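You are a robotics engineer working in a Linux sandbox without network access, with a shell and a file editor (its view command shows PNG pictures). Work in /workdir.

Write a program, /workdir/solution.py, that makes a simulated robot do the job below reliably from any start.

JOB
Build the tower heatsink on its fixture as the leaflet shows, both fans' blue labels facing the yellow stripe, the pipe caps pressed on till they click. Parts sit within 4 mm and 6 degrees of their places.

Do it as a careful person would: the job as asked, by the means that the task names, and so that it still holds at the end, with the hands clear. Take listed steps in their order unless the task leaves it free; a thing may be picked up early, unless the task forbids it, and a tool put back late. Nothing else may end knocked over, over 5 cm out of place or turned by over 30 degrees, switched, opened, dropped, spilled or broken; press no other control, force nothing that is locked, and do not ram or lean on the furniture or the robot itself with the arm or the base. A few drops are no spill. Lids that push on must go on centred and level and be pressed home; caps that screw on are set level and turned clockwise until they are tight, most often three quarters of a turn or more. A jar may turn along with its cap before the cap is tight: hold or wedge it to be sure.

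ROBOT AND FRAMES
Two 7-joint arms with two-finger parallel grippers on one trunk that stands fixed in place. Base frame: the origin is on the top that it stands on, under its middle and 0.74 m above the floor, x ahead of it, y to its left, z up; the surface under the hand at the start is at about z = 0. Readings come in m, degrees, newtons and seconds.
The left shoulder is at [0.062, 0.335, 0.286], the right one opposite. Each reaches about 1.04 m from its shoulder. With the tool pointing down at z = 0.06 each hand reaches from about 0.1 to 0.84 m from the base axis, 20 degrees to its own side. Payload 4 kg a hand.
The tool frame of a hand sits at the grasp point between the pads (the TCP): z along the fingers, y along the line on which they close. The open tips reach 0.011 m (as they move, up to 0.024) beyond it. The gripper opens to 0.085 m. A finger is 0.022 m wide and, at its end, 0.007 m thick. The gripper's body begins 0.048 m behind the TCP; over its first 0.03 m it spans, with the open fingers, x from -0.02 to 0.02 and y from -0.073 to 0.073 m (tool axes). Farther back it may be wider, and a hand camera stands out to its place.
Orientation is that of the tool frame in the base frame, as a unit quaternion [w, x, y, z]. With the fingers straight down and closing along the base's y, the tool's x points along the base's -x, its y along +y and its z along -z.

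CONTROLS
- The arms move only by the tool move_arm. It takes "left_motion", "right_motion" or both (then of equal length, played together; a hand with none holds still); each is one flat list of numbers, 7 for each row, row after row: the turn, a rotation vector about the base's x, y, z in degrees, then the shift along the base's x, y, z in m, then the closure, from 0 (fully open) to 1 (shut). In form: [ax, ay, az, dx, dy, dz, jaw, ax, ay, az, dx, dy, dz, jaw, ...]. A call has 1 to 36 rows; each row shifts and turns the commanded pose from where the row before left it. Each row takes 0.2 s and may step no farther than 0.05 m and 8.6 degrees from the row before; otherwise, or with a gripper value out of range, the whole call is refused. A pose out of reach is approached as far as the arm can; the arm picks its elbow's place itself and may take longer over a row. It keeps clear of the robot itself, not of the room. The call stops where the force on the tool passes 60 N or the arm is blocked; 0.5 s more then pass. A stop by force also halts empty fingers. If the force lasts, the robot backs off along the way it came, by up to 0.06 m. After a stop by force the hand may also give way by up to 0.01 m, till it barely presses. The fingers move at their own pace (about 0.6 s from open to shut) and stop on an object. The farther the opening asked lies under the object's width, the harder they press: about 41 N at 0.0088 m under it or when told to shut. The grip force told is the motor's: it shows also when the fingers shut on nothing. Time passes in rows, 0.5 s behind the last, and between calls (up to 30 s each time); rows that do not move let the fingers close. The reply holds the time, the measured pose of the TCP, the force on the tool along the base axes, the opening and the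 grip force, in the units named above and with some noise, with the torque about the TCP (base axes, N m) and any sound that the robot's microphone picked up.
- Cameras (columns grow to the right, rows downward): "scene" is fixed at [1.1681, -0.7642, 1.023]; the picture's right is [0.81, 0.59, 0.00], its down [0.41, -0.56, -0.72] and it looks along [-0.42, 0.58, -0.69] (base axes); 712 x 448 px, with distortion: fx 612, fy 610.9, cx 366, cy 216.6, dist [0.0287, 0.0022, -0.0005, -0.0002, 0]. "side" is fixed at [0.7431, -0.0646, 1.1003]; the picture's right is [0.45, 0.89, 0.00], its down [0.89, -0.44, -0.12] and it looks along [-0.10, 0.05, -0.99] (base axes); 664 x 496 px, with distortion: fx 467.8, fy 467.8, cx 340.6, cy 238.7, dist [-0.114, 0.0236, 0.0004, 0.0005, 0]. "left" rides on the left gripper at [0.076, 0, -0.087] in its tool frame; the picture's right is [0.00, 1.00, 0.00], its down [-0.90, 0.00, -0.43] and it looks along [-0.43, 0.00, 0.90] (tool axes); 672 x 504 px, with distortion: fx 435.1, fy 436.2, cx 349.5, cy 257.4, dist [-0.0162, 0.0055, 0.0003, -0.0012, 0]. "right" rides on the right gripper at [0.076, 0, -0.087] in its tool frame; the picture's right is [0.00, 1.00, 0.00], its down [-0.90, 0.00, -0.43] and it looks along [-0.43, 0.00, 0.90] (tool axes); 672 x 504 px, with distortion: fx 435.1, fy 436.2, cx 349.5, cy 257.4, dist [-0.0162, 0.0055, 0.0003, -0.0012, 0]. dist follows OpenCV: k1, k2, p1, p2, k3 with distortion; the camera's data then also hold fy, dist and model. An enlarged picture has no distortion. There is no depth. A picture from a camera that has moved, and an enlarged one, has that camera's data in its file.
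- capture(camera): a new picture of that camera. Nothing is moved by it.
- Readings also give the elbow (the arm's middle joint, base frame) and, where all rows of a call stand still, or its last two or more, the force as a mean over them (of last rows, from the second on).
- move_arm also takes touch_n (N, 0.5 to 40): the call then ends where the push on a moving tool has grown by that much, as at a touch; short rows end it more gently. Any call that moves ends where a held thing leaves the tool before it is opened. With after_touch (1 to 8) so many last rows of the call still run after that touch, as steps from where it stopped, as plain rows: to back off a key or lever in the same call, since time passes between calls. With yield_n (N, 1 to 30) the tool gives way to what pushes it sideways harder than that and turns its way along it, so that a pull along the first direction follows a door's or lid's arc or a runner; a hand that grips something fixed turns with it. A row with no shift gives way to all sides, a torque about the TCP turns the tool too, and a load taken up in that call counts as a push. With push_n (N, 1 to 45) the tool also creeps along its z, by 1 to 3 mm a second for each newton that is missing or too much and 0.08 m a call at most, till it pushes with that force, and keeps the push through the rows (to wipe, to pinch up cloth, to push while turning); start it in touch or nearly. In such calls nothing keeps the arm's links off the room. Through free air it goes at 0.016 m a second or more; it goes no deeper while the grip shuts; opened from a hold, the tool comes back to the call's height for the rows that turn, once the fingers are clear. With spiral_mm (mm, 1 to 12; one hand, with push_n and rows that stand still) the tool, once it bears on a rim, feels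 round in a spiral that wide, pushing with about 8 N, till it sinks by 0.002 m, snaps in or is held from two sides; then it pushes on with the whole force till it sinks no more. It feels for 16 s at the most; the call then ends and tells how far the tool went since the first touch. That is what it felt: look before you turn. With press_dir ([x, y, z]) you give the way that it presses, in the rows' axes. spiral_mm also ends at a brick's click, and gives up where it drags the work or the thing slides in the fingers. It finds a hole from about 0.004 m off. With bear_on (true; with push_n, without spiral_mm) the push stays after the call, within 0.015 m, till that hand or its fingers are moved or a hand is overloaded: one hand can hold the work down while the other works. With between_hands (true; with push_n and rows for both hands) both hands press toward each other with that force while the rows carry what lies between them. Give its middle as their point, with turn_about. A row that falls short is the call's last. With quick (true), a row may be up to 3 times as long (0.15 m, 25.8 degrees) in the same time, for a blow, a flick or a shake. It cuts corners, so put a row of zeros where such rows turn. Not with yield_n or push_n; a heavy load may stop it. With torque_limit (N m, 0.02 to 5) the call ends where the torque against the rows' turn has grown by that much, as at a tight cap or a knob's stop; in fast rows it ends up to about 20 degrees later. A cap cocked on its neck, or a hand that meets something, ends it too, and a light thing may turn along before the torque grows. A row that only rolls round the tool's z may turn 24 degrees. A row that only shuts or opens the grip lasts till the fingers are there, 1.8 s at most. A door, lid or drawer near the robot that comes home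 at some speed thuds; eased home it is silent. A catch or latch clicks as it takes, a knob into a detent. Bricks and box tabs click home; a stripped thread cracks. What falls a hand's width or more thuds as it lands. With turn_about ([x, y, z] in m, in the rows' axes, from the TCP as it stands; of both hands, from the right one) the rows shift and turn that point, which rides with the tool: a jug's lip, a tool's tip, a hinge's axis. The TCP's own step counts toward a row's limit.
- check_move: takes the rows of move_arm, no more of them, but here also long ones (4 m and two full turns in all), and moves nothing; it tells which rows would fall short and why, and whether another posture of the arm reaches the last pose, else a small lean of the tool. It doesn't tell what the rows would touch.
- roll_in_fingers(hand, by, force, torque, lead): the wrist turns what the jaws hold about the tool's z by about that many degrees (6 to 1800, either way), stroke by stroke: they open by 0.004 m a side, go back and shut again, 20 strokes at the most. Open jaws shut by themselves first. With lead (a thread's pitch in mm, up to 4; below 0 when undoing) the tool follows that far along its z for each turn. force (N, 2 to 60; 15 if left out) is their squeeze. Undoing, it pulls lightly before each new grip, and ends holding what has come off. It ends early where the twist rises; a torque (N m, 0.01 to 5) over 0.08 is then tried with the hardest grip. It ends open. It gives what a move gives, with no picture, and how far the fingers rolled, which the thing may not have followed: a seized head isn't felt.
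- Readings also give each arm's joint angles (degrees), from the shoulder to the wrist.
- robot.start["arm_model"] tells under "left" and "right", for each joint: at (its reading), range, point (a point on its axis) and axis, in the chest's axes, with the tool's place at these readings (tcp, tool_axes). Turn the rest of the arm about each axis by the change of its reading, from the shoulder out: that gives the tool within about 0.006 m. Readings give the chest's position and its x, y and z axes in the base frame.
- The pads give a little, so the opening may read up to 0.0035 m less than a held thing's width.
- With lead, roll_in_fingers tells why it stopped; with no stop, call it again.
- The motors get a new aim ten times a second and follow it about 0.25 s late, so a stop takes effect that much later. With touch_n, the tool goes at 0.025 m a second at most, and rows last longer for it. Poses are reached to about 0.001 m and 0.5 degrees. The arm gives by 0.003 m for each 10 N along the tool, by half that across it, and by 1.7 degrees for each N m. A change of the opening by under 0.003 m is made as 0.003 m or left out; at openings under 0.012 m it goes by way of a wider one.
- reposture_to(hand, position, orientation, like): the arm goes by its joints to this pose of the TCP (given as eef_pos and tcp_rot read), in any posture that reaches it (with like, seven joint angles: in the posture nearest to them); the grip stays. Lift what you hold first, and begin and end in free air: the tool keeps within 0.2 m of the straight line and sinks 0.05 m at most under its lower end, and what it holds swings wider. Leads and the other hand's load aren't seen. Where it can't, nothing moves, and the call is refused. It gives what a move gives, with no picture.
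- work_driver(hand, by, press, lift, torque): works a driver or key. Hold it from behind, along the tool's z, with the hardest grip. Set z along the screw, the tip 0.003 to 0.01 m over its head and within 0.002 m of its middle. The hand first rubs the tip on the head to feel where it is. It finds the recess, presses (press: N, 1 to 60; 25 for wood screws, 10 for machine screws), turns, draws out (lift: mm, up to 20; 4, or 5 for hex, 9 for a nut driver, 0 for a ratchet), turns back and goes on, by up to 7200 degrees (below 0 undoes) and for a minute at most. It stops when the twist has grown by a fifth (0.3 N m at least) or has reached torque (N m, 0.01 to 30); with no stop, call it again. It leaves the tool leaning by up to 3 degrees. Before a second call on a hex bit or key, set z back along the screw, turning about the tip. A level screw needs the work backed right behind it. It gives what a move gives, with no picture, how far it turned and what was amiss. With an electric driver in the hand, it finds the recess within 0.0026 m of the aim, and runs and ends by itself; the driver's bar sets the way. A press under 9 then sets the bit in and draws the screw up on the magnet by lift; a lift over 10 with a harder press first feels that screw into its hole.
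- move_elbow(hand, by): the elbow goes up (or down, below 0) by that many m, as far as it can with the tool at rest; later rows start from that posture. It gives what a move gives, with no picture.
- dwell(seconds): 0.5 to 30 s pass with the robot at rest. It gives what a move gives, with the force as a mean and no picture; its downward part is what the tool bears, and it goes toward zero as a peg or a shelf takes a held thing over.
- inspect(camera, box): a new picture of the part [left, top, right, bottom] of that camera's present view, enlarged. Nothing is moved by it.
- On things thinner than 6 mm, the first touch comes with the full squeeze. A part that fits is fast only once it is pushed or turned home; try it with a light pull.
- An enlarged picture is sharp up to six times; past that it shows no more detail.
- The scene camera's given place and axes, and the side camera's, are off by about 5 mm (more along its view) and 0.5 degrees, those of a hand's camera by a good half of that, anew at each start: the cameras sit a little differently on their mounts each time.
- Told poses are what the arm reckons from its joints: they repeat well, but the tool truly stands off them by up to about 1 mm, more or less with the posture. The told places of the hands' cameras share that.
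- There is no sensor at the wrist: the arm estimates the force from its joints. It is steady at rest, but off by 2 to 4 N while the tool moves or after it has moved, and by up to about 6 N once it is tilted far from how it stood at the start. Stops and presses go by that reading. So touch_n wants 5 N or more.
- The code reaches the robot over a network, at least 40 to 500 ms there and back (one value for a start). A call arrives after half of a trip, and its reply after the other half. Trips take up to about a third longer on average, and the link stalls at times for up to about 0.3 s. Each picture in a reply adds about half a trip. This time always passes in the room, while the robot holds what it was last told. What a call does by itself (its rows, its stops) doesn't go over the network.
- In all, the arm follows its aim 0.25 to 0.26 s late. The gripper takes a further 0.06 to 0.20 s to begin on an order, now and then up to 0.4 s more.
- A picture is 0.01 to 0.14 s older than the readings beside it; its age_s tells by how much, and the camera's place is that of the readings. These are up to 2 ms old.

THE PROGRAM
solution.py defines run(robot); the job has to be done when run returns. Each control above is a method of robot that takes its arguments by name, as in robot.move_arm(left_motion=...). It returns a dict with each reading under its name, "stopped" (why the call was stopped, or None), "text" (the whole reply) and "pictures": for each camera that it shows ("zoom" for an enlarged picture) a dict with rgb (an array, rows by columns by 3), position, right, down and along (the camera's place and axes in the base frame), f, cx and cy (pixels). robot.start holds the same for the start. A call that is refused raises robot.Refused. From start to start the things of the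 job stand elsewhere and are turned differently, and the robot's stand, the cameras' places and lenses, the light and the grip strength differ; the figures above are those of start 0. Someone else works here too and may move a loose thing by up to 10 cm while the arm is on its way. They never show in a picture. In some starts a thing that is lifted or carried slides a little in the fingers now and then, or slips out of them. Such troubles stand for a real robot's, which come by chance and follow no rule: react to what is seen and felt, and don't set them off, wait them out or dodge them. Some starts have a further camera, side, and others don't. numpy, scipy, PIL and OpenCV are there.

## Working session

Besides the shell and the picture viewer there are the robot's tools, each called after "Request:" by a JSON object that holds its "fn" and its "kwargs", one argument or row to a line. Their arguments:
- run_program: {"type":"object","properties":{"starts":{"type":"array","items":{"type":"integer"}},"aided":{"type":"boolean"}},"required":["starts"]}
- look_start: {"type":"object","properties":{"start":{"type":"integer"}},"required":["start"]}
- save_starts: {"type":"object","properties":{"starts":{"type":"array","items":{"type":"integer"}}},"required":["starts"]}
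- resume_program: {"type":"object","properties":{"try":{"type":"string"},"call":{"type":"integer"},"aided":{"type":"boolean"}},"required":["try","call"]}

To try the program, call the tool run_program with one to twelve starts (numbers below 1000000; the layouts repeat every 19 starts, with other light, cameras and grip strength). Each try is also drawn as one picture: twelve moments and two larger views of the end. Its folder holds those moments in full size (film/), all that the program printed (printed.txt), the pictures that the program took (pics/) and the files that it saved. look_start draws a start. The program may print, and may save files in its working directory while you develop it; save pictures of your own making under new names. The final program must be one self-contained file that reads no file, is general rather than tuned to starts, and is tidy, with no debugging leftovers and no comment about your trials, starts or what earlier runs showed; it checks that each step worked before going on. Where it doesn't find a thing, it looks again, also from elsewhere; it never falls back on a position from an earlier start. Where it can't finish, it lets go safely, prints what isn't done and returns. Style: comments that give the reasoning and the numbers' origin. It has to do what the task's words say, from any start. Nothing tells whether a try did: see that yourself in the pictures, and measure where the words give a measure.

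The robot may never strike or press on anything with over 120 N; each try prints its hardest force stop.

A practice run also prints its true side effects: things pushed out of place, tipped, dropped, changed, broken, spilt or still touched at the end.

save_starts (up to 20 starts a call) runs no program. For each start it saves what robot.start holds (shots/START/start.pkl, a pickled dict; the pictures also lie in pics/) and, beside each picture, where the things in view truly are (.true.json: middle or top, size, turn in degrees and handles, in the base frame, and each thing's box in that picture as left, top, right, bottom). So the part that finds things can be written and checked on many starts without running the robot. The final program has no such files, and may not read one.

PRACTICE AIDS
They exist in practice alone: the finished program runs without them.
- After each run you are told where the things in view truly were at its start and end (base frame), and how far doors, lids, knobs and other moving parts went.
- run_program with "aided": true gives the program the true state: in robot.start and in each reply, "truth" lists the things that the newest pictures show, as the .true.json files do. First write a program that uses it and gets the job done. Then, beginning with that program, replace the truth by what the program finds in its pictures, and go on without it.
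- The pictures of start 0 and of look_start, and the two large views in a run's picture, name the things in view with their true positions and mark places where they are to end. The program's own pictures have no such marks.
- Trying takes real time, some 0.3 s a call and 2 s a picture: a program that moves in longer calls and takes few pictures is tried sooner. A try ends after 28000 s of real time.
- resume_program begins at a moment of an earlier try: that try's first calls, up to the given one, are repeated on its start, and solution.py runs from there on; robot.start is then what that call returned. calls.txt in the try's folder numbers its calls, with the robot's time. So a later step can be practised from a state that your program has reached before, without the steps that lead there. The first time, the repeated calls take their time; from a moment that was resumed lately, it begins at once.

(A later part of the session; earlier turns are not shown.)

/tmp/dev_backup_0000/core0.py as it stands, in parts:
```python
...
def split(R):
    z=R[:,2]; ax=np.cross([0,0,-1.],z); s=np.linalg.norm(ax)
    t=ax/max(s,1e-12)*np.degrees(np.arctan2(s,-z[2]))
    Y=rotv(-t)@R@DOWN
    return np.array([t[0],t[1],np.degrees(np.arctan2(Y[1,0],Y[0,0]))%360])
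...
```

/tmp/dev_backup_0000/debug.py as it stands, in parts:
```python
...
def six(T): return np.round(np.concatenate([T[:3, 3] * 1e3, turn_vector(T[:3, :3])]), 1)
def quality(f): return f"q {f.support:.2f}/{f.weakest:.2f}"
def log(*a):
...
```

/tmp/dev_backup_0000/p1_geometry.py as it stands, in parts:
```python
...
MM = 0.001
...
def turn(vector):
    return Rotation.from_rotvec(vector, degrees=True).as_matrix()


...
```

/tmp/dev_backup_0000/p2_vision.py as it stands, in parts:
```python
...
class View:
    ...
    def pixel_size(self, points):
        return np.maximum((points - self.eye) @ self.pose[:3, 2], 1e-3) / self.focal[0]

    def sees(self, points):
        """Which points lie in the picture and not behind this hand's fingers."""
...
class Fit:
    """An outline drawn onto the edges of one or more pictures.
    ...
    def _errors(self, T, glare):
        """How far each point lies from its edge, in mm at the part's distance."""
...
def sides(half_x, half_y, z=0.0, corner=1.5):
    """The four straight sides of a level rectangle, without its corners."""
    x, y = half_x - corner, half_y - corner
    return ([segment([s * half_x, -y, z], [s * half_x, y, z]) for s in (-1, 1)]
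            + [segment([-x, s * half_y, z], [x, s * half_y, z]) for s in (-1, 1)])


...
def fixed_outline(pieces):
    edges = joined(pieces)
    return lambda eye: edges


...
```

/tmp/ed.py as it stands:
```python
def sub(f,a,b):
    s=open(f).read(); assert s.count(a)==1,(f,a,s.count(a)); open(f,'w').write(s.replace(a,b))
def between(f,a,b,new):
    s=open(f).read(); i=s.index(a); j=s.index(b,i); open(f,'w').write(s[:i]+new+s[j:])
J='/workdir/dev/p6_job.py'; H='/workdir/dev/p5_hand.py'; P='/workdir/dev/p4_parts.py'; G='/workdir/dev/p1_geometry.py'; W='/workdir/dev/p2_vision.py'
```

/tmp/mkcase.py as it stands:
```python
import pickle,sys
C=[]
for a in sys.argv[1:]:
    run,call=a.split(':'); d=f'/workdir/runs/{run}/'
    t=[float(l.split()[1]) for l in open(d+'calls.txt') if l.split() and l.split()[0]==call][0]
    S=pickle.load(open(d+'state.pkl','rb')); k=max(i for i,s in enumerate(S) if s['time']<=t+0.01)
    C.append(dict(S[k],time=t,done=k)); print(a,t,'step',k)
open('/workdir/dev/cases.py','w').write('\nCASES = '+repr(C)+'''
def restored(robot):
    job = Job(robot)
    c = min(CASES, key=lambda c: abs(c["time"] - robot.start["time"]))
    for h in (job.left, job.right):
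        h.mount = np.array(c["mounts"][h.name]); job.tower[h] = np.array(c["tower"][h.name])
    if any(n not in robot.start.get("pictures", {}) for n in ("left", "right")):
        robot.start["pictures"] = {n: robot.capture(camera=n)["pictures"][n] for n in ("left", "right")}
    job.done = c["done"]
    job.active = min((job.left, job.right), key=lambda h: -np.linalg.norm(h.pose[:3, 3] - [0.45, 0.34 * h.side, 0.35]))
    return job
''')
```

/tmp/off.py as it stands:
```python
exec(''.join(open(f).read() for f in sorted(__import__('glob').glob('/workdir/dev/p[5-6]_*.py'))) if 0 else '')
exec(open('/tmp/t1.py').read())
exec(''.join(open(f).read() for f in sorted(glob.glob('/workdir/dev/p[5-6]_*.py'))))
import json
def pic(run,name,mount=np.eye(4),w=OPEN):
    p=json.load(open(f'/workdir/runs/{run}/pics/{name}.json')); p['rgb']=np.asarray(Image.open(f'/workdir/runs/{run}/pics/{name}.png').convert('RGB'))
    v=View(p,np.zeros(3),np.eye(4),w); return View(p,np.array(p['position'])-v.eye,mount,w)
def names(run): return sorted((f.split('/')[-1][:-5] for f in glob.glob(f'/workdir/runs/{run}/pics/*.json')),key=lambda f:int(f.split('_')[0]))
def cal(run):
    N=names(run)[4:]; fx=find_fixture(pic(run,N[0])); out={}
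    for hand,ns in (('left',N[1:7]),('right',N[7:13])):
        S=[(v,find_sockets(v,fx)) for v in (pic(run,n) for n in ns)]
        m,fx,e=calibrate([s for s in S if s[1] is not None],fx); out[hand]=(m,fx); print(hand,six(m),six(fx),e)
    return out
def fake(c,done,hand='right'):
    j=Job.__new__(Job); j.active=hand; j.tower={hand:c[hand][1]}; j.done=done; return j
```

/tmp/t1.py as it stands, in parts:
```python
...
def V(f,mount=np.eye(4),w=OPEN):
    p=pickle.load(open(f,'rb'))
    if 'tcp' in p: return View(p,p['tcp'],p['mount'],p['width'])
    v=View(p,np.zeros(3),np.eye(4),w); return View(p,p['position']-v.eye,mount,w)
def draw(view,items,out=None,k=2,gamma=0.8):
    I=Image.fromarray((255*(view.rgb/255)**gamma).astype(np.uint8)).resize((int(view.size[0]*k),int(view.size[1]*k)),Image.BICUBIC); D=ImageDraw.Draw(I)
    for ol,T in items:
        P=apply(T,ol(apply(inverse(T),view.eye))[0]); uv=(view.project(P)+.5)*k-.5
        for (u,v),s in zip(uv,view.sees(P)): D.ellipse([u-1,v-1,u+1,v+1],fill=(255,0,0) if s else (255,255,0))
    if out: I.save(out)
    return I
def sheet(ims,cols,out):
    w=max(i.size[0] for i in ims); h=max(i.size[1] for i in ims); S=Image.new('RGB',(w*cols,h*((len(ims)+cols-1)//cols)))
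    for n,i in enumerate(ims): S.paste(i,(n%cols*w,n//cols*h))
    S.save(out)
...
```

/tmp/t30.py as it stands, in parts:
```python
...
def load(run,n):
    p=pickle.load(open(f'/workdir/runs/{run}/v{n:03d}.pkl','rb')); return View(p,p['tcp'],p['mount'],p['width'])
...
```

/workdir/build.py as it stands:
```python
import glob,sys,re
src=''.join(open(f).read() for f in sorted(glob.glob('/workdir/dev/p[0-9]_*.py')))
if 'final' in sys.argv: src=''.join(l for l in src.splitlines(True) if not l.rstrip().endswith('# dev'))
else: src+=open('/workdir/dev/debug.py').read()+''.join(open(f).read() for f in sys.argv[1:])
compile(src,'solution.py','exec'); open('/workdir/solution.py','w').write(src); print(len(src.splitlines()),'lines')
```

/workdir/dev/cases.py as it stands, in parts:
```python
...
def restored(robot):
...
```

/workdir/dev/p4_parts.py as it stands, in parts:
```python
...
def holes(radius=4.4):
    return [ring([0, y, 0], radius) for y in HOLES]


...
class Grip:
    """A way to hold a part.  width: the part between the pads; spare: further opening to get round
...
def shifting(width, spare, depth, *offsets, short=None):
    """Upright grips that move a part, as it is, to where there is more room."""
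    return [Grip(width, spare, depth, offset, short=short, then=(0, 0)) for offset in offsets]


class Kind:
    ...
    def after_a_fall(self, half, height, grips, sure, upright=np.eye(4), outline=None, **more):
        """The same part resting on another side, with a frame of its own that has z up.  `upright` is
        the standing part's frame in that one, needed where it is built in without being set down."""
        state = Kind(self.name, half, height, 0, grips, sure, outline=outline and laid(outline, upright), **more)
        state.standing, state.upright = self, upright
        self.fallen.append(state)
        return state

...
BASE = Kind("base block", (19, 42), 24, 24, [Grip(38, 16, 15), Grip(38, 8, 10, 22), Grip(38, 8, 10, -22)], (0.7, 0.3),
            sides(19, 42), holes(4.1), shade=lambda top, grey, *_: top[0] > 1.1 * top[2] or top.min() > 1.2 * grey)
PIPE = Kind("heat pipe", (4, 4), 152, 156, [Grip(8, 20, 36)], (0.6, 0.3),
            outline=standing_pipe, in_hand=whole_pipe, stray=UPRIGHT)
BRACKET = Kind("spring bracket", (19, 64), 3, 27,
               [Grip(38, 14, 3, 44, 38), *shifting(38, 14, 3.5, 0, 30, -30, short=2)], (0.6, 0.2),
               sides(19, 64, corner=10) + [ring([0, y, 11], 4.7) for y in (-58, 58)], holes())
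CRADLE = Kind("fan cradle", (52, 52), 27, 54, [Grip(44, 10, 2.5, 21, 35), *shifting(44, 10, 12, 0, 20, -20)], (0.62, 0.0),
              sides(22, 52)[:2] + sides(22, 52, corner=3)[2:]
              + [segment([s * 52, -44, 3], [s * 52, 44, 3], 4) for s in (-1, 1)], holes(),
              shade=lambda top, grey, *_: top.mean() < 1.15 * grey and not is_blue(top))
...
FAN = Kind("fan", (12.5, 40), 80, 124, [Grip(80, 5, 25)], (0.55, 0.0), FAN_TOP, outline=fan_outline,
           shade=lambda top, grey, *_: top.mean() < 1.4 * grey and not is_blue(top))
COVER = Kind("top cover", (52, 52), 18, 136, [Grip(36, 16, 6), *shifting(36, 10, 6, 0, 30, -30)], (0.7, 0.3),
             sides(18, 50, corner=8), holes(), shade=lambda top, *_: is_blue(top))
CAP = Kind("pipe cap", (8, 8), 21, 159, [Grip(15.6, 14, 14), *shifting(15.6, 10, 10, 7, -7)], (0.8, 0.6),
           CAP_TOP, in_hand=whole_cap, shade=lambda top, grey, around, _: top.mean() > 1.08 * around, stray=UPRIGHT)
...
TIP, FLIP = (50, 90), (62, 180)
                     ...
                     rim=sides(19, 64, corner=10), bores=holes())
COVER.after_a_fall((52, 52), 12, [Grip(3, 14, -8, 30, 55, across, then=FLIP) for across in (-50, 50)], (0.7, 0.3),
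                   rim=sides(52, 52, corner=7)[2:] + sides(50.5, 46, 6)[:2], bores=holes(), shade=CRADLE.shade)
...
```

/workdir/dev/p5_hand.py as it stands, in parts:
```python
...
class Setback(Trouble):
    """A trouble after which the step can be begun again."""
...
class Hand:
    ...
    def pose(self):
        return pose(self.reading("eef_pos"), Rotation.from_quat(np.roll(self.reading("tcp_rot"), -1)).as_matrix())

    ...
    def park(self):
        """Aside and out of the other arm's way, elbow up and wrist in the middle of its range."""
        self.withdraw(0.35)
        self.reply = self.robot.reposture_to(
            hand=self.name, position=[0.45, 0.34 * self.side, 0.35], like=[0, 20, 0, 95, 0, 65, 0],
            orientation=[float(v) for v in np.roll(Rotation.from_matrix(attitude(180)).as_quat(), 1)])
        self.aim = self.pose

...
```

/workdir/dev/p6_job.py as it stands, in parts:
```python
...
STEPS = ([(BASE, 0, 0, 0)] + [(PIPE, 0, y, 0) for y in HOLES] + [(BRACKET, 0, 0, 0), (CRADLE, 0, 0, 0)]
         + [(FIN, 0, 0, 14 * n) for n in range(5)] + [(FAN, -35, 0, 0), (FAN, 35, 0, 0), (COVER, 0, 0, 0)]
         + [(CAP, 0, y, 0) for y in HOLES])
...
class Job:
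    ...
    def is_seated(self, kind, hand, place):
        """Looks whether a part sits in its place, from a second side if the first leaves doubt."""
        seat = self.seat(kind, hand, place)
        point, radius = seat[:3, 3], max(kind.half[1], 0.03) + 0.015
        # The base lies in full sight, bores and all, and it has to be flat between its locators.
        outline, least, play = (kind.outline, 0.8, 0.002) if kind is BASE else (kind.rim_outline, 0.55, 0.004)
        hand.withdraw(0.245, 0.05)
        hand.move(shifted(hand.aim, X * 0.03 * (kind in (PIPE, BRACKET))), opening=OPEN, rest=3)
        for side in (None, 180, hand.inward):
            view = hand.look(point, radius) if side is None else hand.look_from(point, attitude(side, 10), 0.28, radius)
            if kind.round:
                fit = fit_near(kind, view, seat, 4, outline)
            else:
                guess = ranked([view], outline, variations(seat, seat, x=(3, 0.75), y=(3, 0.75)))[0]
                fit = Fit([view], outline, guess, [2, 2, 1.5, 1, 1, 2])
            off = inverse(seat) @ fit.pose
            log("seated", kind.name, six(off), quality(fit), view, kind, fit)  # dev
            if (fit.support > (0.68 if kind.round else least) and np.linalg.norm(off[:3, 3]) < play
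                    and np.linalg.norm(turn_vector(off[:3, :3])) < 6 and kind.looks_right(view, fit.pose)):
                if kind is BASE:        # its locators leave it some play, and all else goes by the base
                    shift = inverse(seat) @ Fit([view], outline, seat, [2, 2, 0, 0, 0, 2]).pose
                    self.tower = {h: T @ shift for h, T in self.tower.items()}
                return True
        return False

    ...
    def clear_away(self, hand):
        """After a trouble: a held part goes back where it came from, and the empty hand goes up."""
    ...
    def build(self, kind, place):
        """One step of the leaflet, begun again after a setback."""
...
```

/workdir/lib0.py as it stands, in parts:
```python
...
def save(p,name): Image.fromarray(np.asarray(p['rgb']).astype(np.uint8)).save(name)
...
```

```bash
cd /workdir && cat > /tmp/q3.py <<'EOF'
import glob,re,numpy as np,collections
np.set_printoptions(suppress=True,precision=2,linewidth=170)
T=collections.defaultdict(list); F=collections.defaultdict(list)
for f in sorted(glob.glob('/workdir/runs/0[2-6]*/log.txt')):
    if int(f.split('/')[-2][:3])<26: continue
    state=None; seq=[]
    def flush():
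        if seq: (T if state=='put' else F)[seq[0][0]].append((f.split('/')[-2],[s[1] for s in seq]))
    for l in open(f):
        if l.startswith('      mv'): continue
        m=re.match(r'seated (.*?) \[(.*?)\] q (\S+)/(\S+) #(\d+)',l)
        if m:
            v=np.array(m[2].split(),float); seq.append((m[1],(float(m[3]),float(m[4]),round(np.linalg.norm(v[:3]),1),round(np.linalg.norm(v[3:]),1),int(m[5])))); continue
        flush(); seq=[]
        if l.startswith(('seat ','spiral','press','on cap')): state='put'
        elif l.startswith('TROUBLE'): state='slip'
for k in T:
    A=np.array([s[0][:4] for _,s in T[k]]); print(k,len(A),'first view: support',np.percentile(A[:,0],[0,1,5,50]),'weakest',np.percentile(A[:,1],[0,1,5,50]),'off',np.percentile(A[:,2],[50,95,99,100]),'ang',A[:,3].max())
    for r,s in T[k]:
        if s[0][0]<0.78 or s[0][2]>2: print('     ',r,s)
print('after slips')
for k in F:
    for r,s in F[k]:
        if max(x[0] for x in s)>0.5: print(k,r,s)
EOF
python3 /tmp/q3.py
```

```text
base block 74 first view: support [0.88 0.93 0.97 1.  ] weakest [0.93 0.93 1.   1.  ] off [0.6  0.93 1.25 1.4 ] ang 0.5
heat pipe 289 first view: support [0.23 0.84 0.88 0.96] weakest [0.11 0.78 0.79 0.94] off [0.4  1.06 1.41 5.7 ] ang 0.0
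      047_start133 [(0.76, 0.78, np.float64(0.4), np.float64(0.0), 84)]
      060_start107 [(0.23, 0.11, np.float64(5.7), np.float64(0.0), 94), (0.5, 0.36, np.float64(4.4), np.float64(0.0), 95), (0.44, 0.35, np.float64(2.5), np.float64(0.0), 96)]
spring bracket 65 first view: support [0.48 0.58 0.67 0.75] weakest [0.21 0.32 0.47 0.64] off [0.7  1.2  1.54 1.6 ] ang 0.8
      026_start1 [(0.74, 0.67, np.float64(0.7), np.float64(0.8), 46)]
      026_start14 [(0.75, 0.62, np.float64(1.2), np.float64(0.2), 81)]
      026_start5 [(0.73, 0.62, np.float64(0.5), np.float64(0.2), 117)]
      027_start102 [(0.75, 0.62, np.float64(0.2), np.float64(0.3), 40)]
      027_start103 [(0.74, 0.62, np.float64(0.5), np.float64(0.3), 40)]
      027_start104 [(0.63, 0.46, np.float64(1.2), np.float64(0.3), 40)]
      027_start105 [(0.74, 0.75, np.float64(0.6), np.float64(0.4), 42)]
      027_start106 [(0.74, 0.64, np.float64(0.8), np.float64(0.2), 54)]
      027_start107 [(0.76, 0.62, np.float64(0.4), np.float64(0.2), 40)]
      027_start108 [(0.7, 0.62, np.float64(0.8), np.float64(0.3), 44)]
      027_start109 [(0.75, 0.75, np.float64(0.9), np.float64(0.2), 40)]
      027_start110 [(0.73, 0.62, np.float64(0.8), np.float64(0.1), 40)]
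      027_start17 [(0.68, 0.52, np.float64(0.7), np.float64(0.2), 45)]
      034_start11 [(0.76, 0.64, np.float64(0.7), np.float64(0.2), 52)]
      034_start16 [(0.74, 0.61, np.float64(0.1), np.float64(0.1), 49)]
      034_start7 [(0.74, 0.5, np.float64(0.1), np.float64(0.3), 75)]
      044_start111 [(0.77, 0.62, np.float64(1.0), np.float64(0.2), 41)]
      044_start112 [(0.66, 0.38, np.float64(0.8), np.float64(0.5), 65)]
      044_start113 [(0.7, 0.67, np.float64(0.2), np.float64(0.2), 40)]
      044_start114 [(0.75, 0.64, np.float64(0.8), np.float64(0.3), 40)]
      044_start115 [(0.77, 0.62, np.float64(1.1), np.float64(0.2), 40)]
      044_start116 [(0.72, 0.68, np.float64(0.8), np.float64(0.3), 40)]
      044_start117 [(0.72, 0.54, np.float64(0.9), np.float64(0.4), 40)]
      044_start120 [(0.75, 0.57, np.float64(0.7), np.float64(0.3), 40)]
      044_start122 [(0.76, 0.66, np.float64(0.2), np.float64(0.4), 45)]
      047_start126 [(0.77, 0.57, np.float64(0.3), np.float64(0.2), 40)]
      047_start127 [(0.48, 0.21, np.float64(1.1), np.float64(0.2), 106), (0.65, 0.62, np.float64(0.5), np.float64(0.3), 107)]
      047_start131 [(0.67, 0.59, np.float64(0.5), np.float64(0.1), 40)]
      047_start132 [(0.67, 0.38, np.float64(0.6), np.float64(0.3), 50)]
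      047_start133 [(0.73, 0.66, np.float64(0.9), np.float64(0.2), 89)]
      047_start134 [(0.75, 0.61, np.float64(0.5), np.float64(0.3), 58)]
      055_start135 [(0.71, 0.66, np.float64(1.4), np.float64(0.4), 46)]
      055_start139 [(0.76, 0.59, np.float64(1.6), np.float64(0.4), 40)]
      055_start140 [(0.73, 0.62, np.float64(0.4), np.float64(0.2), 41)]
      055_start141 [(0.77, 0.68, np.float64(0.9), np.float64(0.3), 40)]
      055_start142 [(0.75, 0.66, np.float64(0.1), np.float64(0.2), 40)]
      055_start143 [(0.71, 0.59, np.float64(1.0), np.float64(0.3), 41)]
      055_start144 [(0.77, 0.61, np.float64(0.8), np.float64(0.4), 40)]
      055_start145 [(0.76, 0.66, np.float64(0.7), np.float64(0.1), 49)]
      065_start101 [(0.69, 0.5, np.float64(0.2), np.float64(0.1), 40)]
      065_start102 [(0.77, 0.64, np.float64(0.6), np.float64(0.2), 40)]
      065_start103 [(0.68, 0.62, np.float64(0.7), np.float64(0.2), 76)]
      065_start104 [(0.75, 0.7, np.float64(0.9), np.float64(0.2), 40)]
      065_start107 [(0.75, 0.71, np.float64(0.9), np.float64(0.5), 50)]
      065_start110 [(0.7, 0.5, np.float64(0.8), np.float64(0.2), 40)]
fan cradle 63 first view: support [0.88 0.89 0.9  0.94] weakest [0.75 0.75 0.75 0.88] off [0.8  1.2  1.44 1.5 ] ang 0.5
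fin pack 315 first view: support [0.82 0.85 0.87 0.96] weakest [0.65 0.76 0.82 1.  ] off [1.1  1.9  2.19 2.4 ] ang 1.9
      027_start102 [(1.0, 1.0, np.float64(2.2), np.float64(0.2), 61)]
      027_start102 [(1.0, 1.0, np.float64(2.2), np.float64(0.4), 65)]
      027_start104 [(1.0, 1.0, np.float64(2.2), np.float64(0.1), 58)]
      027_start106 [(1.0, 1.0, np.float64(2.1), np.float64(0.2), 68)]
      047_start126 [(0.82, 0.65, np.float64(2.1), np.float64(0.1), 72)]
      055_start135 [(0.96, 1.0, np.float64(2.1), np.float64(0.9), 60)]
      055_start144 [(0.97, 1.0, np.float64(2.4), np.float64(0.5), 50)]
      055_start145 [(0.85, 0.94, np.float64(2.1), np.float64(0.4), 59)]
      060_start157 [(0.88, 1.0, np.float64(2.1), np.float64(0.2), 55)]
fan 115 first view: support [0.66 0.69 0.73 0.85] weakest [0.53 0.6  0.78 1.  ] off [0.8  1.53 3.19 3.6 ] ang 0.7
      026_start1 [(0.75, 1.0, np.float64(0.8), np.float64(0.1), 84)]
      026_start14 [(0.86, 0.93, np.float64(3.6), np.float64(0.5), 170)]
      026_start5 [(0.75, 1.0, np.float64(1.0), np.float64(0.1), 168)]
      027_start101 [(0.75, 1.0, np.float64(1.2), np.float64(0.1), 94)]
      027_start103 [(0.73, 0.93, np.float64(0.6), np.float64(0.0), 75)]
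      027_start104 [(0.75, 1.0, np.float64(0.9), np.float64(0.1), 74)]
      027_start104 [(0.76, 1.0, np.float64(0.9), np.float64(0.3), 125)]
      027_start105 [(0.75, 1.0, np.float64(1.2), np.float64(0.0), 73)]
      027_start106 [(0.7, 0.73, np.float64(0.4), np.float64(0.1), 89)]
      027_start108 [(0.75, 1.0, np.float64(1.0), np.float64(0.2), 75)]
      027_start18 [(0.75, 1.0, np.float64(1.1), np.float64(0.1), 81)]
      027_start18 [(0.76, 0.73, np.float64(0.7), np.float64(0.3), 85)]
      034_start16 [(0.75, 1.0, np.float64(0.5), np.float64(0.0), 90)]
      034_start16 [(0.82, 0.96, np.float64(3.1), np.float64(0.2), 138)]
      034_start7 [(0.73, 0.87, np.float64(0.5), np.float64(0.4), 136)]
      044_start112 [(0.75, 1.0, np.float64(1.3), np.float64(0.1), 96)]
      044_start113 [(0.76, 1.0, np.float64(1.2), np.float64(0.2), 71)]
      044_start115 [(0.75, 1.0, np.float64(1.3), np.float64(0.2), 71)]
      044_start118 [(0.75, 1.0, np.float64(0.5), np.float64(0.2), 71)]
      044_start118 [(0.75, 1.0, np.float64(0.6), np.float64(0.1), 75)]
      044_start121 [(0.75, 1.0, np.float64(1.1), np.float64(0.2), 88)]
      044_start122 [(0.75, 1.0, np.float64(1.3), np.float64(0.1), 76)]
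      047_start123 [(0.75, 1.0, np.float64(1.6), np.float64(0.1), 140)]
      047_start123 [(0.74, 0.59, np.float64(0.4), np.float64(0.5), 145)]
      047_start124 [(0.76, 1.0, np.float64(1.0), np.float64(0.2), 71)]
      047_start125 [(0.73, 0.93, np.float64(0.6), np.float64(0.3), 75)]
      047_start126 [(0.75, 1.0, np.float64(1.4), np.float64(0.0), 77)]
      047_start127 [(0.75, 1.0, np.float64(1.3), np.float64(0.3), 138)]
      047_start129 [(0.75, 1.0, np.float64(1.2), np.float64(0.1), 78)]
      047_start130 [(0.73, 0.93, np.float64(0.6), np.float64(0.4), 105)]
      047_start133 [(0.75, 1.0, np.float64(0.8), np.float64(0.1), 123)]
      049_start126 [(0.75, 1.0, np.float64(1.4), np.float64(0.0), 10)]
      055_start135 [(0.75, 1.0, np.float64(1.0), np.float64(0.3), 81)]
      055_start135 [(0.66, 0.53, np.float64(3.2), np.float64(0.1), 98)]
      055_start136 [(0.75, 1.0, np.float64(0.7), np.float64(0.2), 77)]
      055_start136 [(0.72, 0.8, np.float64(0.8), np.float64(0.3), 81)]
      055_start137 [(0.75, 1.0, np.float64(1.4), np.float64(0.1), 82)]
      055_start139 [(0.75, 1.0, np.float64(1.0), np.float64(0.0), 71)]
      055_start140 [(0.75, 1.0, np.float64(0.5), np.float64(0.1), 72)]
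      055_start140 [(0.72, 0.93, np.float64(0.9), np.float64(0.2), 76)]
      055_start142 [(0.75, 1.0, np.float64(0.5), np.float64(0.3), 77)]
      055_start143 [(0.71, 0.87, np.float64(0.2), np.float64(0.3), 76)]
      055_start144 [(0.77, 1.0, np.float64(0.7), np.float64(0.2), 71)]
      055_start145 [(0.69, 0.67, np.float64(0.8), np.float64(0.1), 84)]
      055_start146 [(0.74, 0.93, np.float64(0.9), np.float64(0.2), 82)]
      060_start156 [(0.75, 1.0, np.float64(0.6), np.float64(0.0), 71)]
      060_start157 [(0.75, 1.0, np.float64(1.1), np.float64(0.1), 78)]
      065_start108 [(0.73, 0.93, np.float64(1.2), np.float64(0.3), 176)]
top cover 56 first view: support [0.92 0.92 0.92 1.  ] weakest [1. 1. 1. 1.] off [1.05 1.85 2.05 2.1 ] ang 0.5
      027_start107 [(1.0, 1.0, np.float64(2.1), np.float64(0.1), 80)]
pipe cap 175 first view: support [0.75 0.95 1.   1.  ] weakest [0.7  0.97 1.   1.  ] off [0.5 1.6 1.9 2.5] ang 0.0
      029_start110 [(1.0, 1.0, np.float64(2.5), np.float64(0.0), 17)]
      047_start127 [(0.75, 0.9, np.float64(0.5), np.float64(0.0), 174)]
after slips
heat pipe 060_start104 [(0.51, 0.12, np.float64(0.6), np.float64(0.0), 57), (0.04, 0.0, np.float64(2.6), np.float64(0.0), 58), (0.24, 0.12, np.float64(4.1), np.float64(0.0), 59)]
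top cover 027_start106 [(0.67, 1.0, np.float64(2.6), np.float64(0.1), 93), (0.51, 0.03, np.float64(1.6), np.float64(0.1), 94), (0.69, 0.78, np.float64(4.0), np.float64(0.4), 95)]
top cover 027_start110 [(0.67, 1.0, np.float64(2.2), np.float64(0.1), 82), (0.75, 1.0, np.float64(1.7), np.float64(0.4), 83), (0.72, 0.89, np.float64(3.6), np.float64(0.3), 84)]
top cover 065_start103 [(1.0, 1.0, np.float64(1.1), np.float64(0.9), 124), (1.0, 1.0, np.float64(1.0), np.float64(0.9), 125)]
base block 060_start107 [(0.75, 1.0, np.float64(2.5), np.float64(1.2), 58), (0.75, 1.0, np.float64(2.7), np.float64(0.1), 59)]
spring bracket 065_start108 [(0.69, 0.59, np.float64(1.0), np.float64(0.1), 39), (0.76, 0.61, np.float64(1.1), np.float64(0.2), 40)]
spring bracket 065_start109 [(0.82, 0.71, np.float64(0.9), np.float64(0.7), 39), (0.84, 0.7, np.float64(1.2), np.float64(0.6), 40)]
fin pack 065_start106 [(0.48, 0.24, np.float64(2.3), np.float64(0.1), 73), (0.75, 0.71, np.float64(3.7), np.float64(1.4), 74), (0.51, 0.15, np.float64(3.4), np.float64(1.4), 75), (0.74, 0.71, np.float64(4.0), np.float64(1.4), 76), (0.48, 0.2, np.float64(1.7), np.float64(0.1), 77)]
fin pack 065_start109 [(0.27, 0.18, np.float64(3.1), np.float64(0.6), 65), (0.45, 0.29, np.float64(3.0), np.float64(0.2), 66), (0.57, 0.22, np.float64(2.4), np.float64(0.4), 67), (0.29, 0.22, np.float64(2.3), np.float64(0.9), 68), (0.45, 0.32, np.float64(2.7), np.float64(0.2), 69), (0.46, 0.22, np.float64(2.5), np.float64(0.5), 70)]
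fin pack 065_start110 [(0.54, 0.17, np.float64(3.8), np.float64(0.1), 57), (0.52, 0.17, np.float64(4.3), np.float64(0.2), 58), (0.57, 0.24, np.float64(3.3), np.float64(0.2), 59), (0.55, 0.24, np.float64(2.5), np.float64(0.2), 60), (0.52, 0.18, np.float64(4.2), np.float64(0.2), 61), (0.52, 0.18, np.float64(3.1), np.float64(0.2), 62)]
```

```bash
cd /workdir && for r in 101 102 104 105; do ls runs/065_start$r/film | tail -3 | tr '\n' ' '; done; python3 - <<'EOF'
import glob,pickle
from PIL import Image
import numpy as np
ims=[]
for r in (101,102,104,105):
    L=[l for l in open(f'/workdir/runs/065_start{r}/log.txt')]
    i=max(k for k,l in enumerate(L) if l.startswith('DROP fan cradle'))
    import re
    n=[int(re.search(r'#(\d+)',l)[1]) for l in L[i:] if l.startswith('seated')][-1]
    print(r,n)
    p=pickle.load(open(f'/workdir/runs/065_start{r}/v{n+1:03d}.pkl','rb')); ims.append(Image.fromarray(p['rgb']))
S=Image.new('RGB',(672*2,504*2))
for k,i in enumerate(ims): S.paste(i,(k%2*672,k//2*504))
S.save('/tmp/a.png')
EOF
```

```text
09_372s.png 10_468s.png 11_581s.png 09_377s.png 10_475s.png 11_571s.png 09_363s.png 10_456s.png 11_562s.png 09_1035s.png 10_1288s.png 11_1470s.png 101 46
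102 46
104 46
105 180
```

View /tmp/a.png

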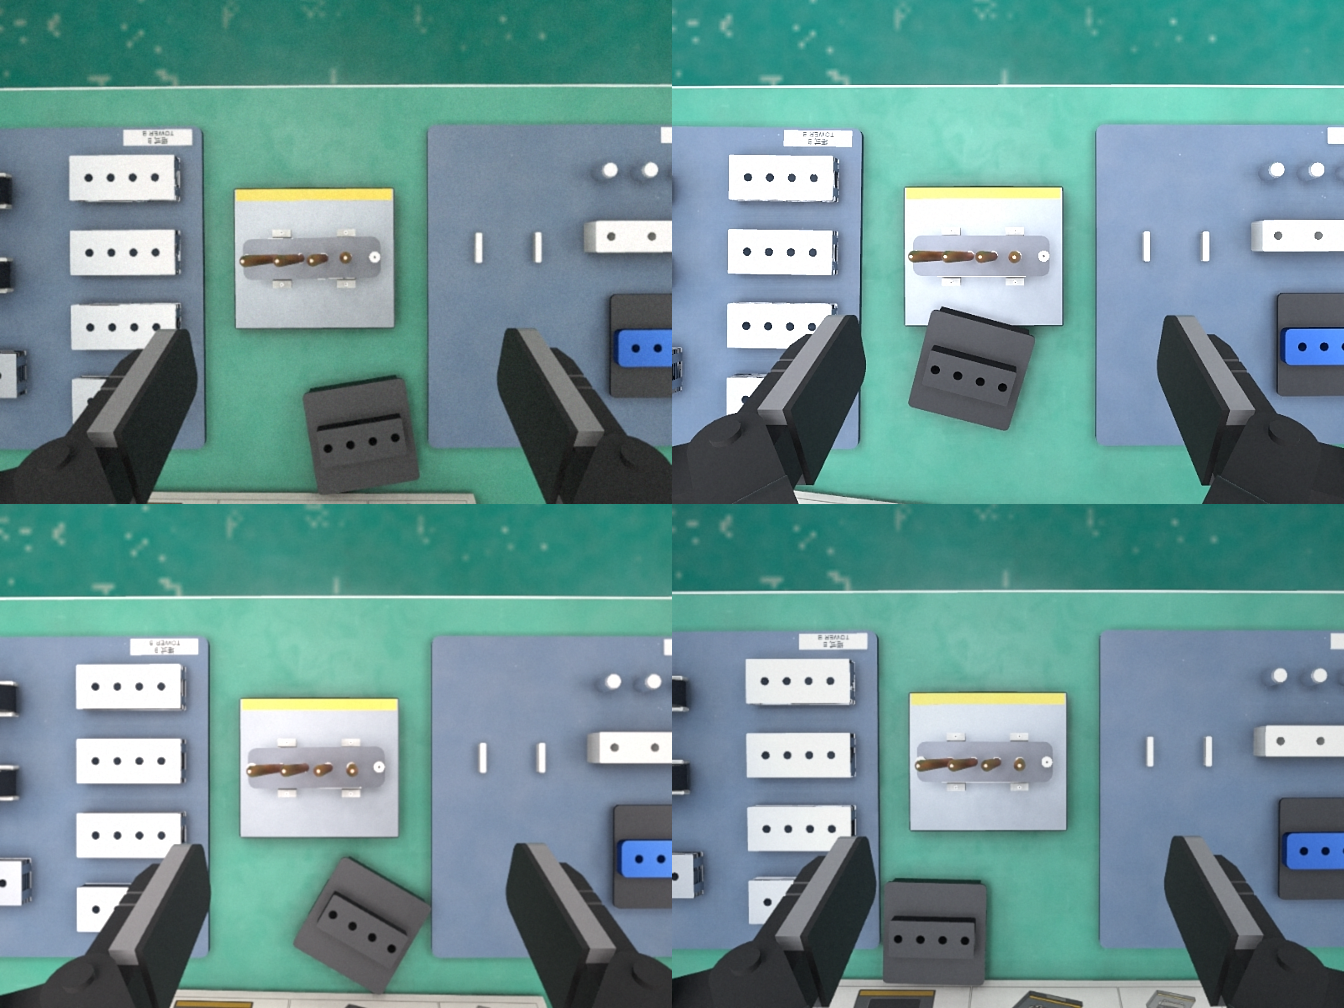

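```bash
cd /workdir && grep -vE "      mv|survey" runs/065_start104/log.txt | cut -c1-160 | tail -32; cat > /tmp/q4.py <<'EOF'
exec(open('/tmp/off.py').read())
r='065_start104'
ims=[];vs=[]
c=np.array([0.341,-0.043,0.03])
for f in sorted(glob.glob(f'/workdir/runs/{r}/v*.pkl'))[46:]:
    v=V(f)
    if v.sees(c[None]+np.array([[0,0,0],[.04,.04,0],[-.04,-.04,0],[.04,-.04,0],[-.04,.04,0]])).all():
        print(f[-8:],v.eye,v.pixel_size(c)*1000); ims.append(draw(v,[],k=0.8,gamma=0.6))
sheet(ims[:12],4,'/tmp/a.png')
EOF
python3 /tmp/q4.py
```

```text
seated heat pipe [-0.   0.4  0.   0.   0.   0. ] q 0.97/0.94 #31
---- heat pipe [0, -33, 0] 274.3
close heat pipe [ 520.1 -409.4  158.     0.     0.     0. ] q 1.00/1.00 #32
close heat pipe [ 519.9 -409.7  158.     0.     0.     0. ] q 0.98/1.00 #33
held heat pipe [ 0.  -0.3  0.8 -0.   0.2 -0. ] q 0.98/1.00 #34
entry False 8.3 [ 0.4  1.5 -3. ]
seat True -0.5 [ 1.3  0.3 -3.1] [ 0.1 -0.6 -0.5  0.4  0.1 -0.3]
seated heat pipe [-0.1  0.3  0.   0.   0.   0. ] q 1.00/1.00 #35
---- spring bracket [0, 0, 0] 313.7
close spring bracket [ 509.8 -195.3   17.2   -0.    -0.     0. ] q 0.90/0.75 #37
close spring bracket [ 509.7 -194.9   17.     0.    -0.    -0. ] q 0.91/0.75 #38
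held spring bracket [-0.1 -0.1 -0.3 -0.  -0.  -0.1] q 0.90/0.83 #39
entry False 118.3 [ 0.   0.  -3.6]
seat True 0.4 [ 1.   0.  -1.9] [-0.1  0.2  0.4  0.   0.  -0.1]
seated spring bracket [ 0.7  0.5  0.1 -0.1  0.  -0.2] q 0.75/0.70 #40
---- fan cradle [0, 0, 0] 371.4
close fan cradle [ 394.7 -189.8   33.1    0.     0.    -0. ] q 1.00/1.00 #42
close fan cradle [ 394.5 -190.    33.     0.    -0.    -0. ] q 1.00/1.00 #43
DROP fan cradle 0.55 from [ 394.5 -190.    33. ] at [499.9 -33.  248.5] 
TROUBLE dropped on purpose [ 499.9  -33.   248.5 -107.9 -107.2  -33.6]
seated fan cradle [-3.4  2.5  0.4  0.1 -0.1 -0.2] q 0.25/0.00 #44
seated fan cradle [ 3.   2.4 -0.2  0.1 -0.1  0.7] q 0.25/0.02 #45
seated fan cradle [ 3.8 -0.7  0.1 -0.  -0.1 -0.1] q 0.29/0.00 #46
close fan cradle [340.6 -42.9  31.1  -0.   -0.  -30. ] q 0.47/0.02 #48
askew fan cradle False [343.  -42.7  32.7  -0.   -0.  149.9] 3 [340.9 -42.7  29.8   1.8  -0.3 150. ] q 0.45/0.00 #51
sift fan cradle [52. 52.] [ 587.4 -374.    33.2   -0.    -0.     0. ] [ 587.1 -374.3   34.8    3.    -2.5    0.8] q 0.27/0.00 #53
sift fan cradle [52. 52.] [343.1 -43.2  32.5  -0.    0.  149.9] [346.1 -44.7  38.4  33.1   8.6 150.4] q 0.49/0.18 #55
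askew fan cradle False [343.1 -43.2  32.5  -0.    0.  149.9] 3 [341.1 -42.7  29.9   1.4  -0.2 150. ] q 0.47/0.00 #58
sift fan cradle [52. 52.] [ 481.8 -368.2   32.7   -0.     0.    -0.1] [ 478.6 -355.4   45.7  -10.5    5.2   -2.5] q 0.25/0.00 #61
sift fan cradle [52. 52.] [577.8 360.2  33.5  -0.   -0.    0.2] [577.8 354.   51.3  16.   -3.4  -1. ] q 0.32/0.00 #64
sift fan cradle [52. 52.] [528.3  40.8  44.8  -0.    0.    0.1] [526.5  40.6  49.1  -5.3   2.   -1.5] q 0.34/0.05 #66
FAILED no loose fan cradle was found that could be taken
v047.pkl [ 0.51 -0.03  0.45] 0.9690377390940892
v048.pkl [ 0.33 -0.06  0.26] 0.30532540308824246
v049.pkl [0.34 0.08 0.33] 0.34901628538018353
v050.pkl [ 0.47 -0.04  0.33] 0.3495865167156887
v051.pkl [ 0.35 -0.17  0.33] 0.34978305174909224
v056.pkl [0.34 0.08 0.33] 0.349234177793323
v057.pkl [ 0.47 -0.04  0.33] 0.34984643937684895
v058.pkl [ 0.35 -0.17  0.33] 0.34992358132481133
v059.pkl [0.51 0.   0.45] 0.9683146927975338
```

View /tmp/a.png

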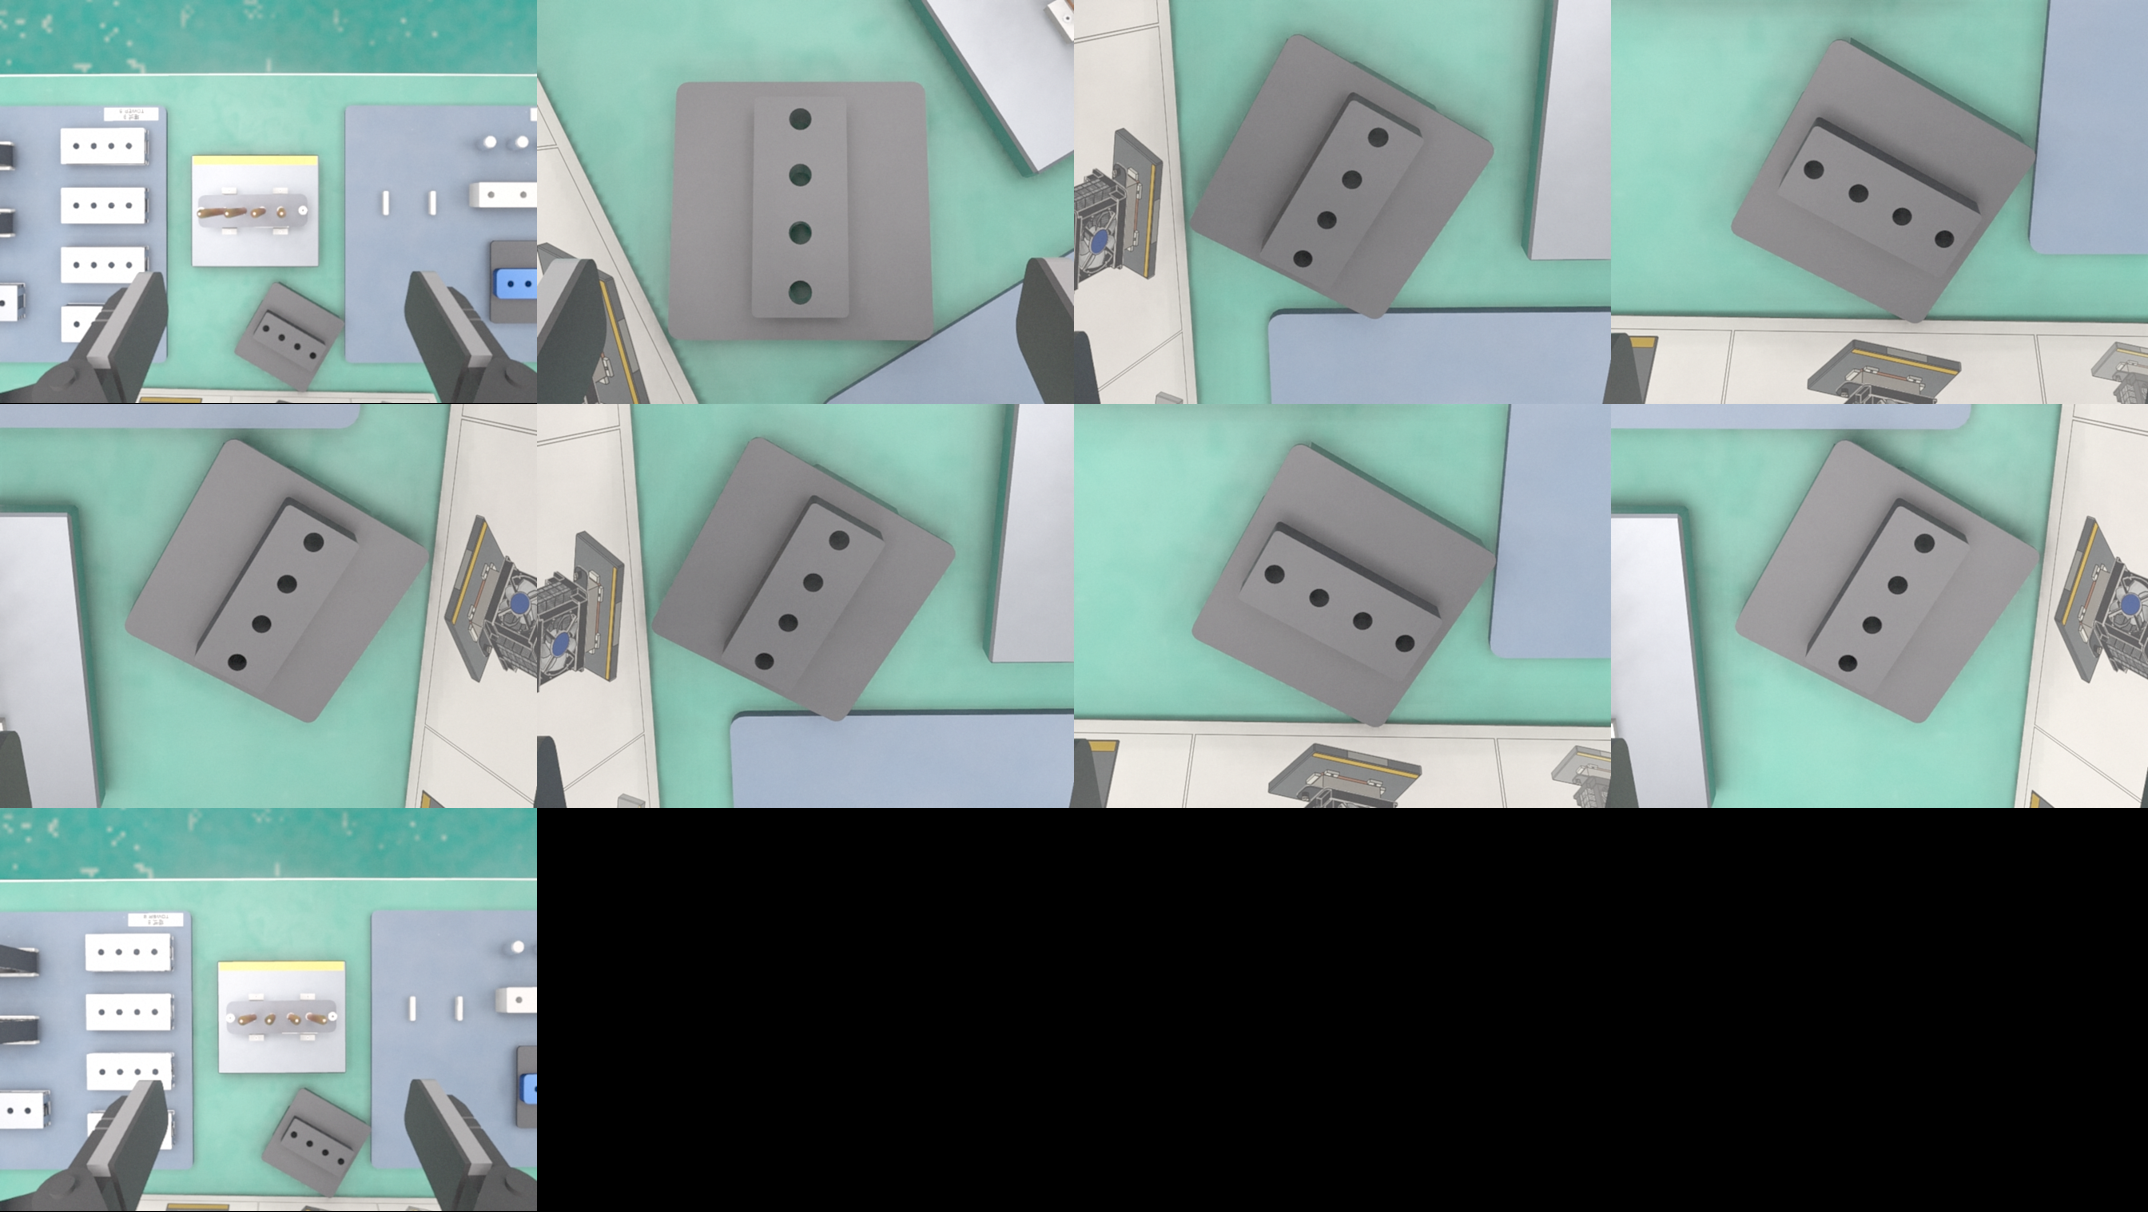

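```bash
cd /workdir && cat > /tmp/q5.py <<'EOF'
exec(open('/tmp/off.py').read())
r='065_start104'
vs=[V(f'/workdir/runs/{r}/v{n:03d}.pkl') for n in (48,49,50,51)]
T=pose(np.array([340.9,-42.7,29.8])*MM,turn([0,0,150]))
f=Fit(vs,fixed_outline(holes()),T,[3,3,3,0,0,3]); print(six(f.pose),quality(f)); T=f.pose
def err(pieces):
    f=Fit(vs,fixed_outline(pieces+holes()),T,[0.01,0,0,0,0,0],reaches=(1.0,))
    e=f._errors(f.pose,f.glare); m=f.clear&(f.line%100<len(pieces)); return np.minimum(np.abs(e[m]),1).sum()/len(e[f.line%100<len(pieces)])+1-m.sum()/len(e[f.line%100<len(pieces)])
print([(x,round(err(sides(x,42,0,4)[:2]),2)) for x in (17,17.5,18,18.5,19)])
print([(y,round(err(sides(18,y,0,4)[2:]),2)) for y in (41,41.5,42,42.5,43)])
print([(z,round(err(sides(52,52,z,7)),2)) for z in (-10,-11,-12,-13,-14,-15,-16,-17)])
EOF
python3 /tmp/q5.py
```

```text
[340.8 -42.7  29.8   0.    0.  150. ] 0.91/1.00
[(17, np.float64(0.95)), (17.5, np.float64(0.52)), (18, np.float64(0.13)), (18.5, np.float64(0.45)), (19, np.float64(0.86))]
[(41, np.float64(0.97)), (41.5, np.float64(0.57)), (42, np.float64(0.11)), (42.5, np.float64(0.4)), (43, np.float64(0.79))]
[(-10, np.float64(0.71)), (-11, np.float64(0.62)), (-12, np.float64(0.48)), (-13, np.float64(0.28)), (-14, np.float64(0.16)), (-15, np.float64(0.33)), (-16, np.float64(0.56)), (-17, np.float64(0.7))]
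```

```bash
cd /workdir && cat > /tmp/e3.py <<'EOF'
exec(open('/tmp/ed.py').read())
sub(P,'''COVER.after_a_fall((52, 52), 12,''','''CRADLE.after_a_fall((52, 52), 30, [Grip(36, 14, 3.5, 22, 55, then=FLIP), *shifting(36, 10, 10, 0)], (0.7, 0.3),
                    rim=sides(18, 42, corner=4) + sides(52, 52, -14, corner=7), bores=holes(), shade=CRADLE.shade)
COVER.after_a_fall((52, 52), 12,''')
# per-kind least support in place
sub(J,'''        # The base lies in full sight, bores and all, and it has to be flat between its locators.
        outline, least, play = (kind.outline, 0.8, 0.002) if kind is BASE else (kind.rim_outline, 0.55, 0.004)
''','''        # The base lies in full sight, bores and all, and it has to be flat between its locators.
        outline, play = (kind.outline, 0.002) if kind is BASE else (kind.rim_outline, 0.004)
        # The rim of the part beneath can explain three of four sides, so more is asked where the rim shows well.
        least = {PIPE: 0.68, CAP: 0.68, BRACKET: 0.55, FAN: 0.55}.get(kind, 0.8)
''')
sub(J,'''            if (fit.support > (0.68 if kind.round else least) and np.linalg.norm(off[:3, 3]) < play
''','''            if (fit.support > least and np.linalg.norm(off[:3, 3]) < play
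''')
EOF
python3 /tmp/e3.py; cat > /tmp/dropcalls.py <<'EOF'
import sys,re
for a in sys.argv[1:]:
    run,k=a.split(':'); L=open(f'/workdir/runs/{run}/log.txt').read().split('\n')
    i=[n for n,l in enumerate(L) if l.startswith('DROP')][int(k)]
    t=float([l for l in L[i:] if l.startswith('      mv')][0].split()[2])
    print(f"{run}:"+[l.split()[0] for l in open(f'/workdir/runs/{run}/calls.txt') if l.split() and l.split()[0].isdigit() and abs(float(l.split()[1])-t)<0.06][-1])
EOF
python3 /tmp/dropcalls.py 065_start101:0 065_start102:0 065_start104:0 065_start106:0 065_start109:1 065_start110:0 | tee /tmp/c.txt; python3 /tmp/mkcase.py $(cat /tmp/c.txt); cat > /tmp/after.py <<'EOF'

def run(robot):
    job = restored(robot)
    first = [job.active]
    put, pick = Job.put, Job.pick
    def pick2(self, kind, lost):
        if first:
            first.pop(); raise Setback("after the drop")
        return pick(self, kind, lost)
    Job.pick = pick2
    try:
        for kind, *place in STEPS[job.done:job.done + 1]:
            log("----", kind.name, place, job.active.reply["time"], job)
            job.build(kind, np.array(place) * MM)
            job.done += 1
    except Trouble as t:
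        log("FAILED", t); print("FAILED", t)
    job.clear_away(job.active); job.active.park()
EOF
python3 build.py dev/cases.py /tmp/after.py
```

```text
065_start101:187
065_start102:185
065_start104:186
065_start106:331
065_start109:289
065_start110:251
065_start101:187 425.4 step 6
065_start102:185 424.4 step 6
065_start104:186 406.6 step 6
065_start106:331 750.8 step 11
065_start109:289 676.1 step 11
065_start110:251 691.9 step 9
1602 lines
```

Request:
{"fn": "resume_program", "kwargs": {
  "try": "065_start101",
  "call": 187
}}

```text
start 101: the program ran to its end; ended at 800 s after 129 calls; force stops 0; side effects: none; picture: runs/066_start101/film.png
truly, at the start (base frame, m): base block middle [0.585, -0.195, 0.018], turned 90.0 degrees; spring bracket middle [0.51, -0.195, 0.021], turned 90.0 degrees; fan cradle middle [0.395, -0.19, 0.021], turned 90.0 degrees; tower fan middle [0.57, 0.35, 0.046], turned 90.0 degrees; tower fan middle [0.485, 0.35, 0.046], turned 90.0 degrees; fin pack middle [0.581, 0.19, 0.013], turned 90.0 degrees; fin pack middle [0.507, 0.19, 0.013], turned 90.0 degrees; fin pack middle [0.433, 0.19, 0.013], turned 90.0 degrees; fin pack middle [0.359, 0.19, 0.013], turned 90.0 degrees; fin pack middle [0.385, 0.35, 0.013], turned 90.0 degrees; top cover middle [0.41, -0.35, 0.015], turned 90.0 degrees; short heat pipe middle [0.52, -0.41, 0.082], turned 90.0 degrees; short heat pipe middle [0.52, -0.37, 0.082], turned 90.0 degrees; short heat pipe middle [0.52, -0.33, 0.082], turned 90.0 degrees; short heat pipe middle [0.52, -0.29, 0.082], turned 90.0 degrees; pipe cap middle [0.585, -0.41, 0.017], turned 90.0 degrees
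truly, at the end (base frame, m): base block middle [0.5, 0.0, 0.03], turned 90.0 degrees; spring bracket middle [0.501, 0.0, 0.049], turned 91.0 degrees; fan cradle middle [0.501, 0.0, 0.06], turned -90.0 degrees; tower fan middle [0.57, 0.35, 0.046], turned 90.0 degrees; tower fan middle [0.485, 0.35, 0.046], turned 90.0 degrees; fin pack middle [0.581, 0.19, 0.013], turned 90.0 degrees; fin pack middle [0.507, 0.19, 0.013], turned 90.0 degrees; fin pack middle [0.433, 0.19, 0.013], turned 90.0 degrees; fin pack middle [0.363, 0.193, 0.013], turned 96.0 degrees; fin pack middle [0.385, 0.35, 0.013], turned 90.0 degrees; top cover middle [0.41, -0.35, 0.015], turned 90.0 degrees; short heat pipe middle [0.501, -0.033, 0.098], turned 89.0 degrees; short heat pipe middle [0.501, -0.011, 0.098], turned 90.0 degrees; short heat pipe middle [0.501, 0.033, 0.098], turned 90.0 degrees; short heat pipe middle [0.501, 0.011, 0.098], turned 90.0 degrees; pipe cap middle [0.585, -0.41, 0.017], turned 90.0 degrees
Setback: after the drop
Setback: the fan cradle slipped out of the fingers
Setback: the fan cradle had to be set down for a better grip
Setback: the fan cradle had to be set down for a better grip
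```

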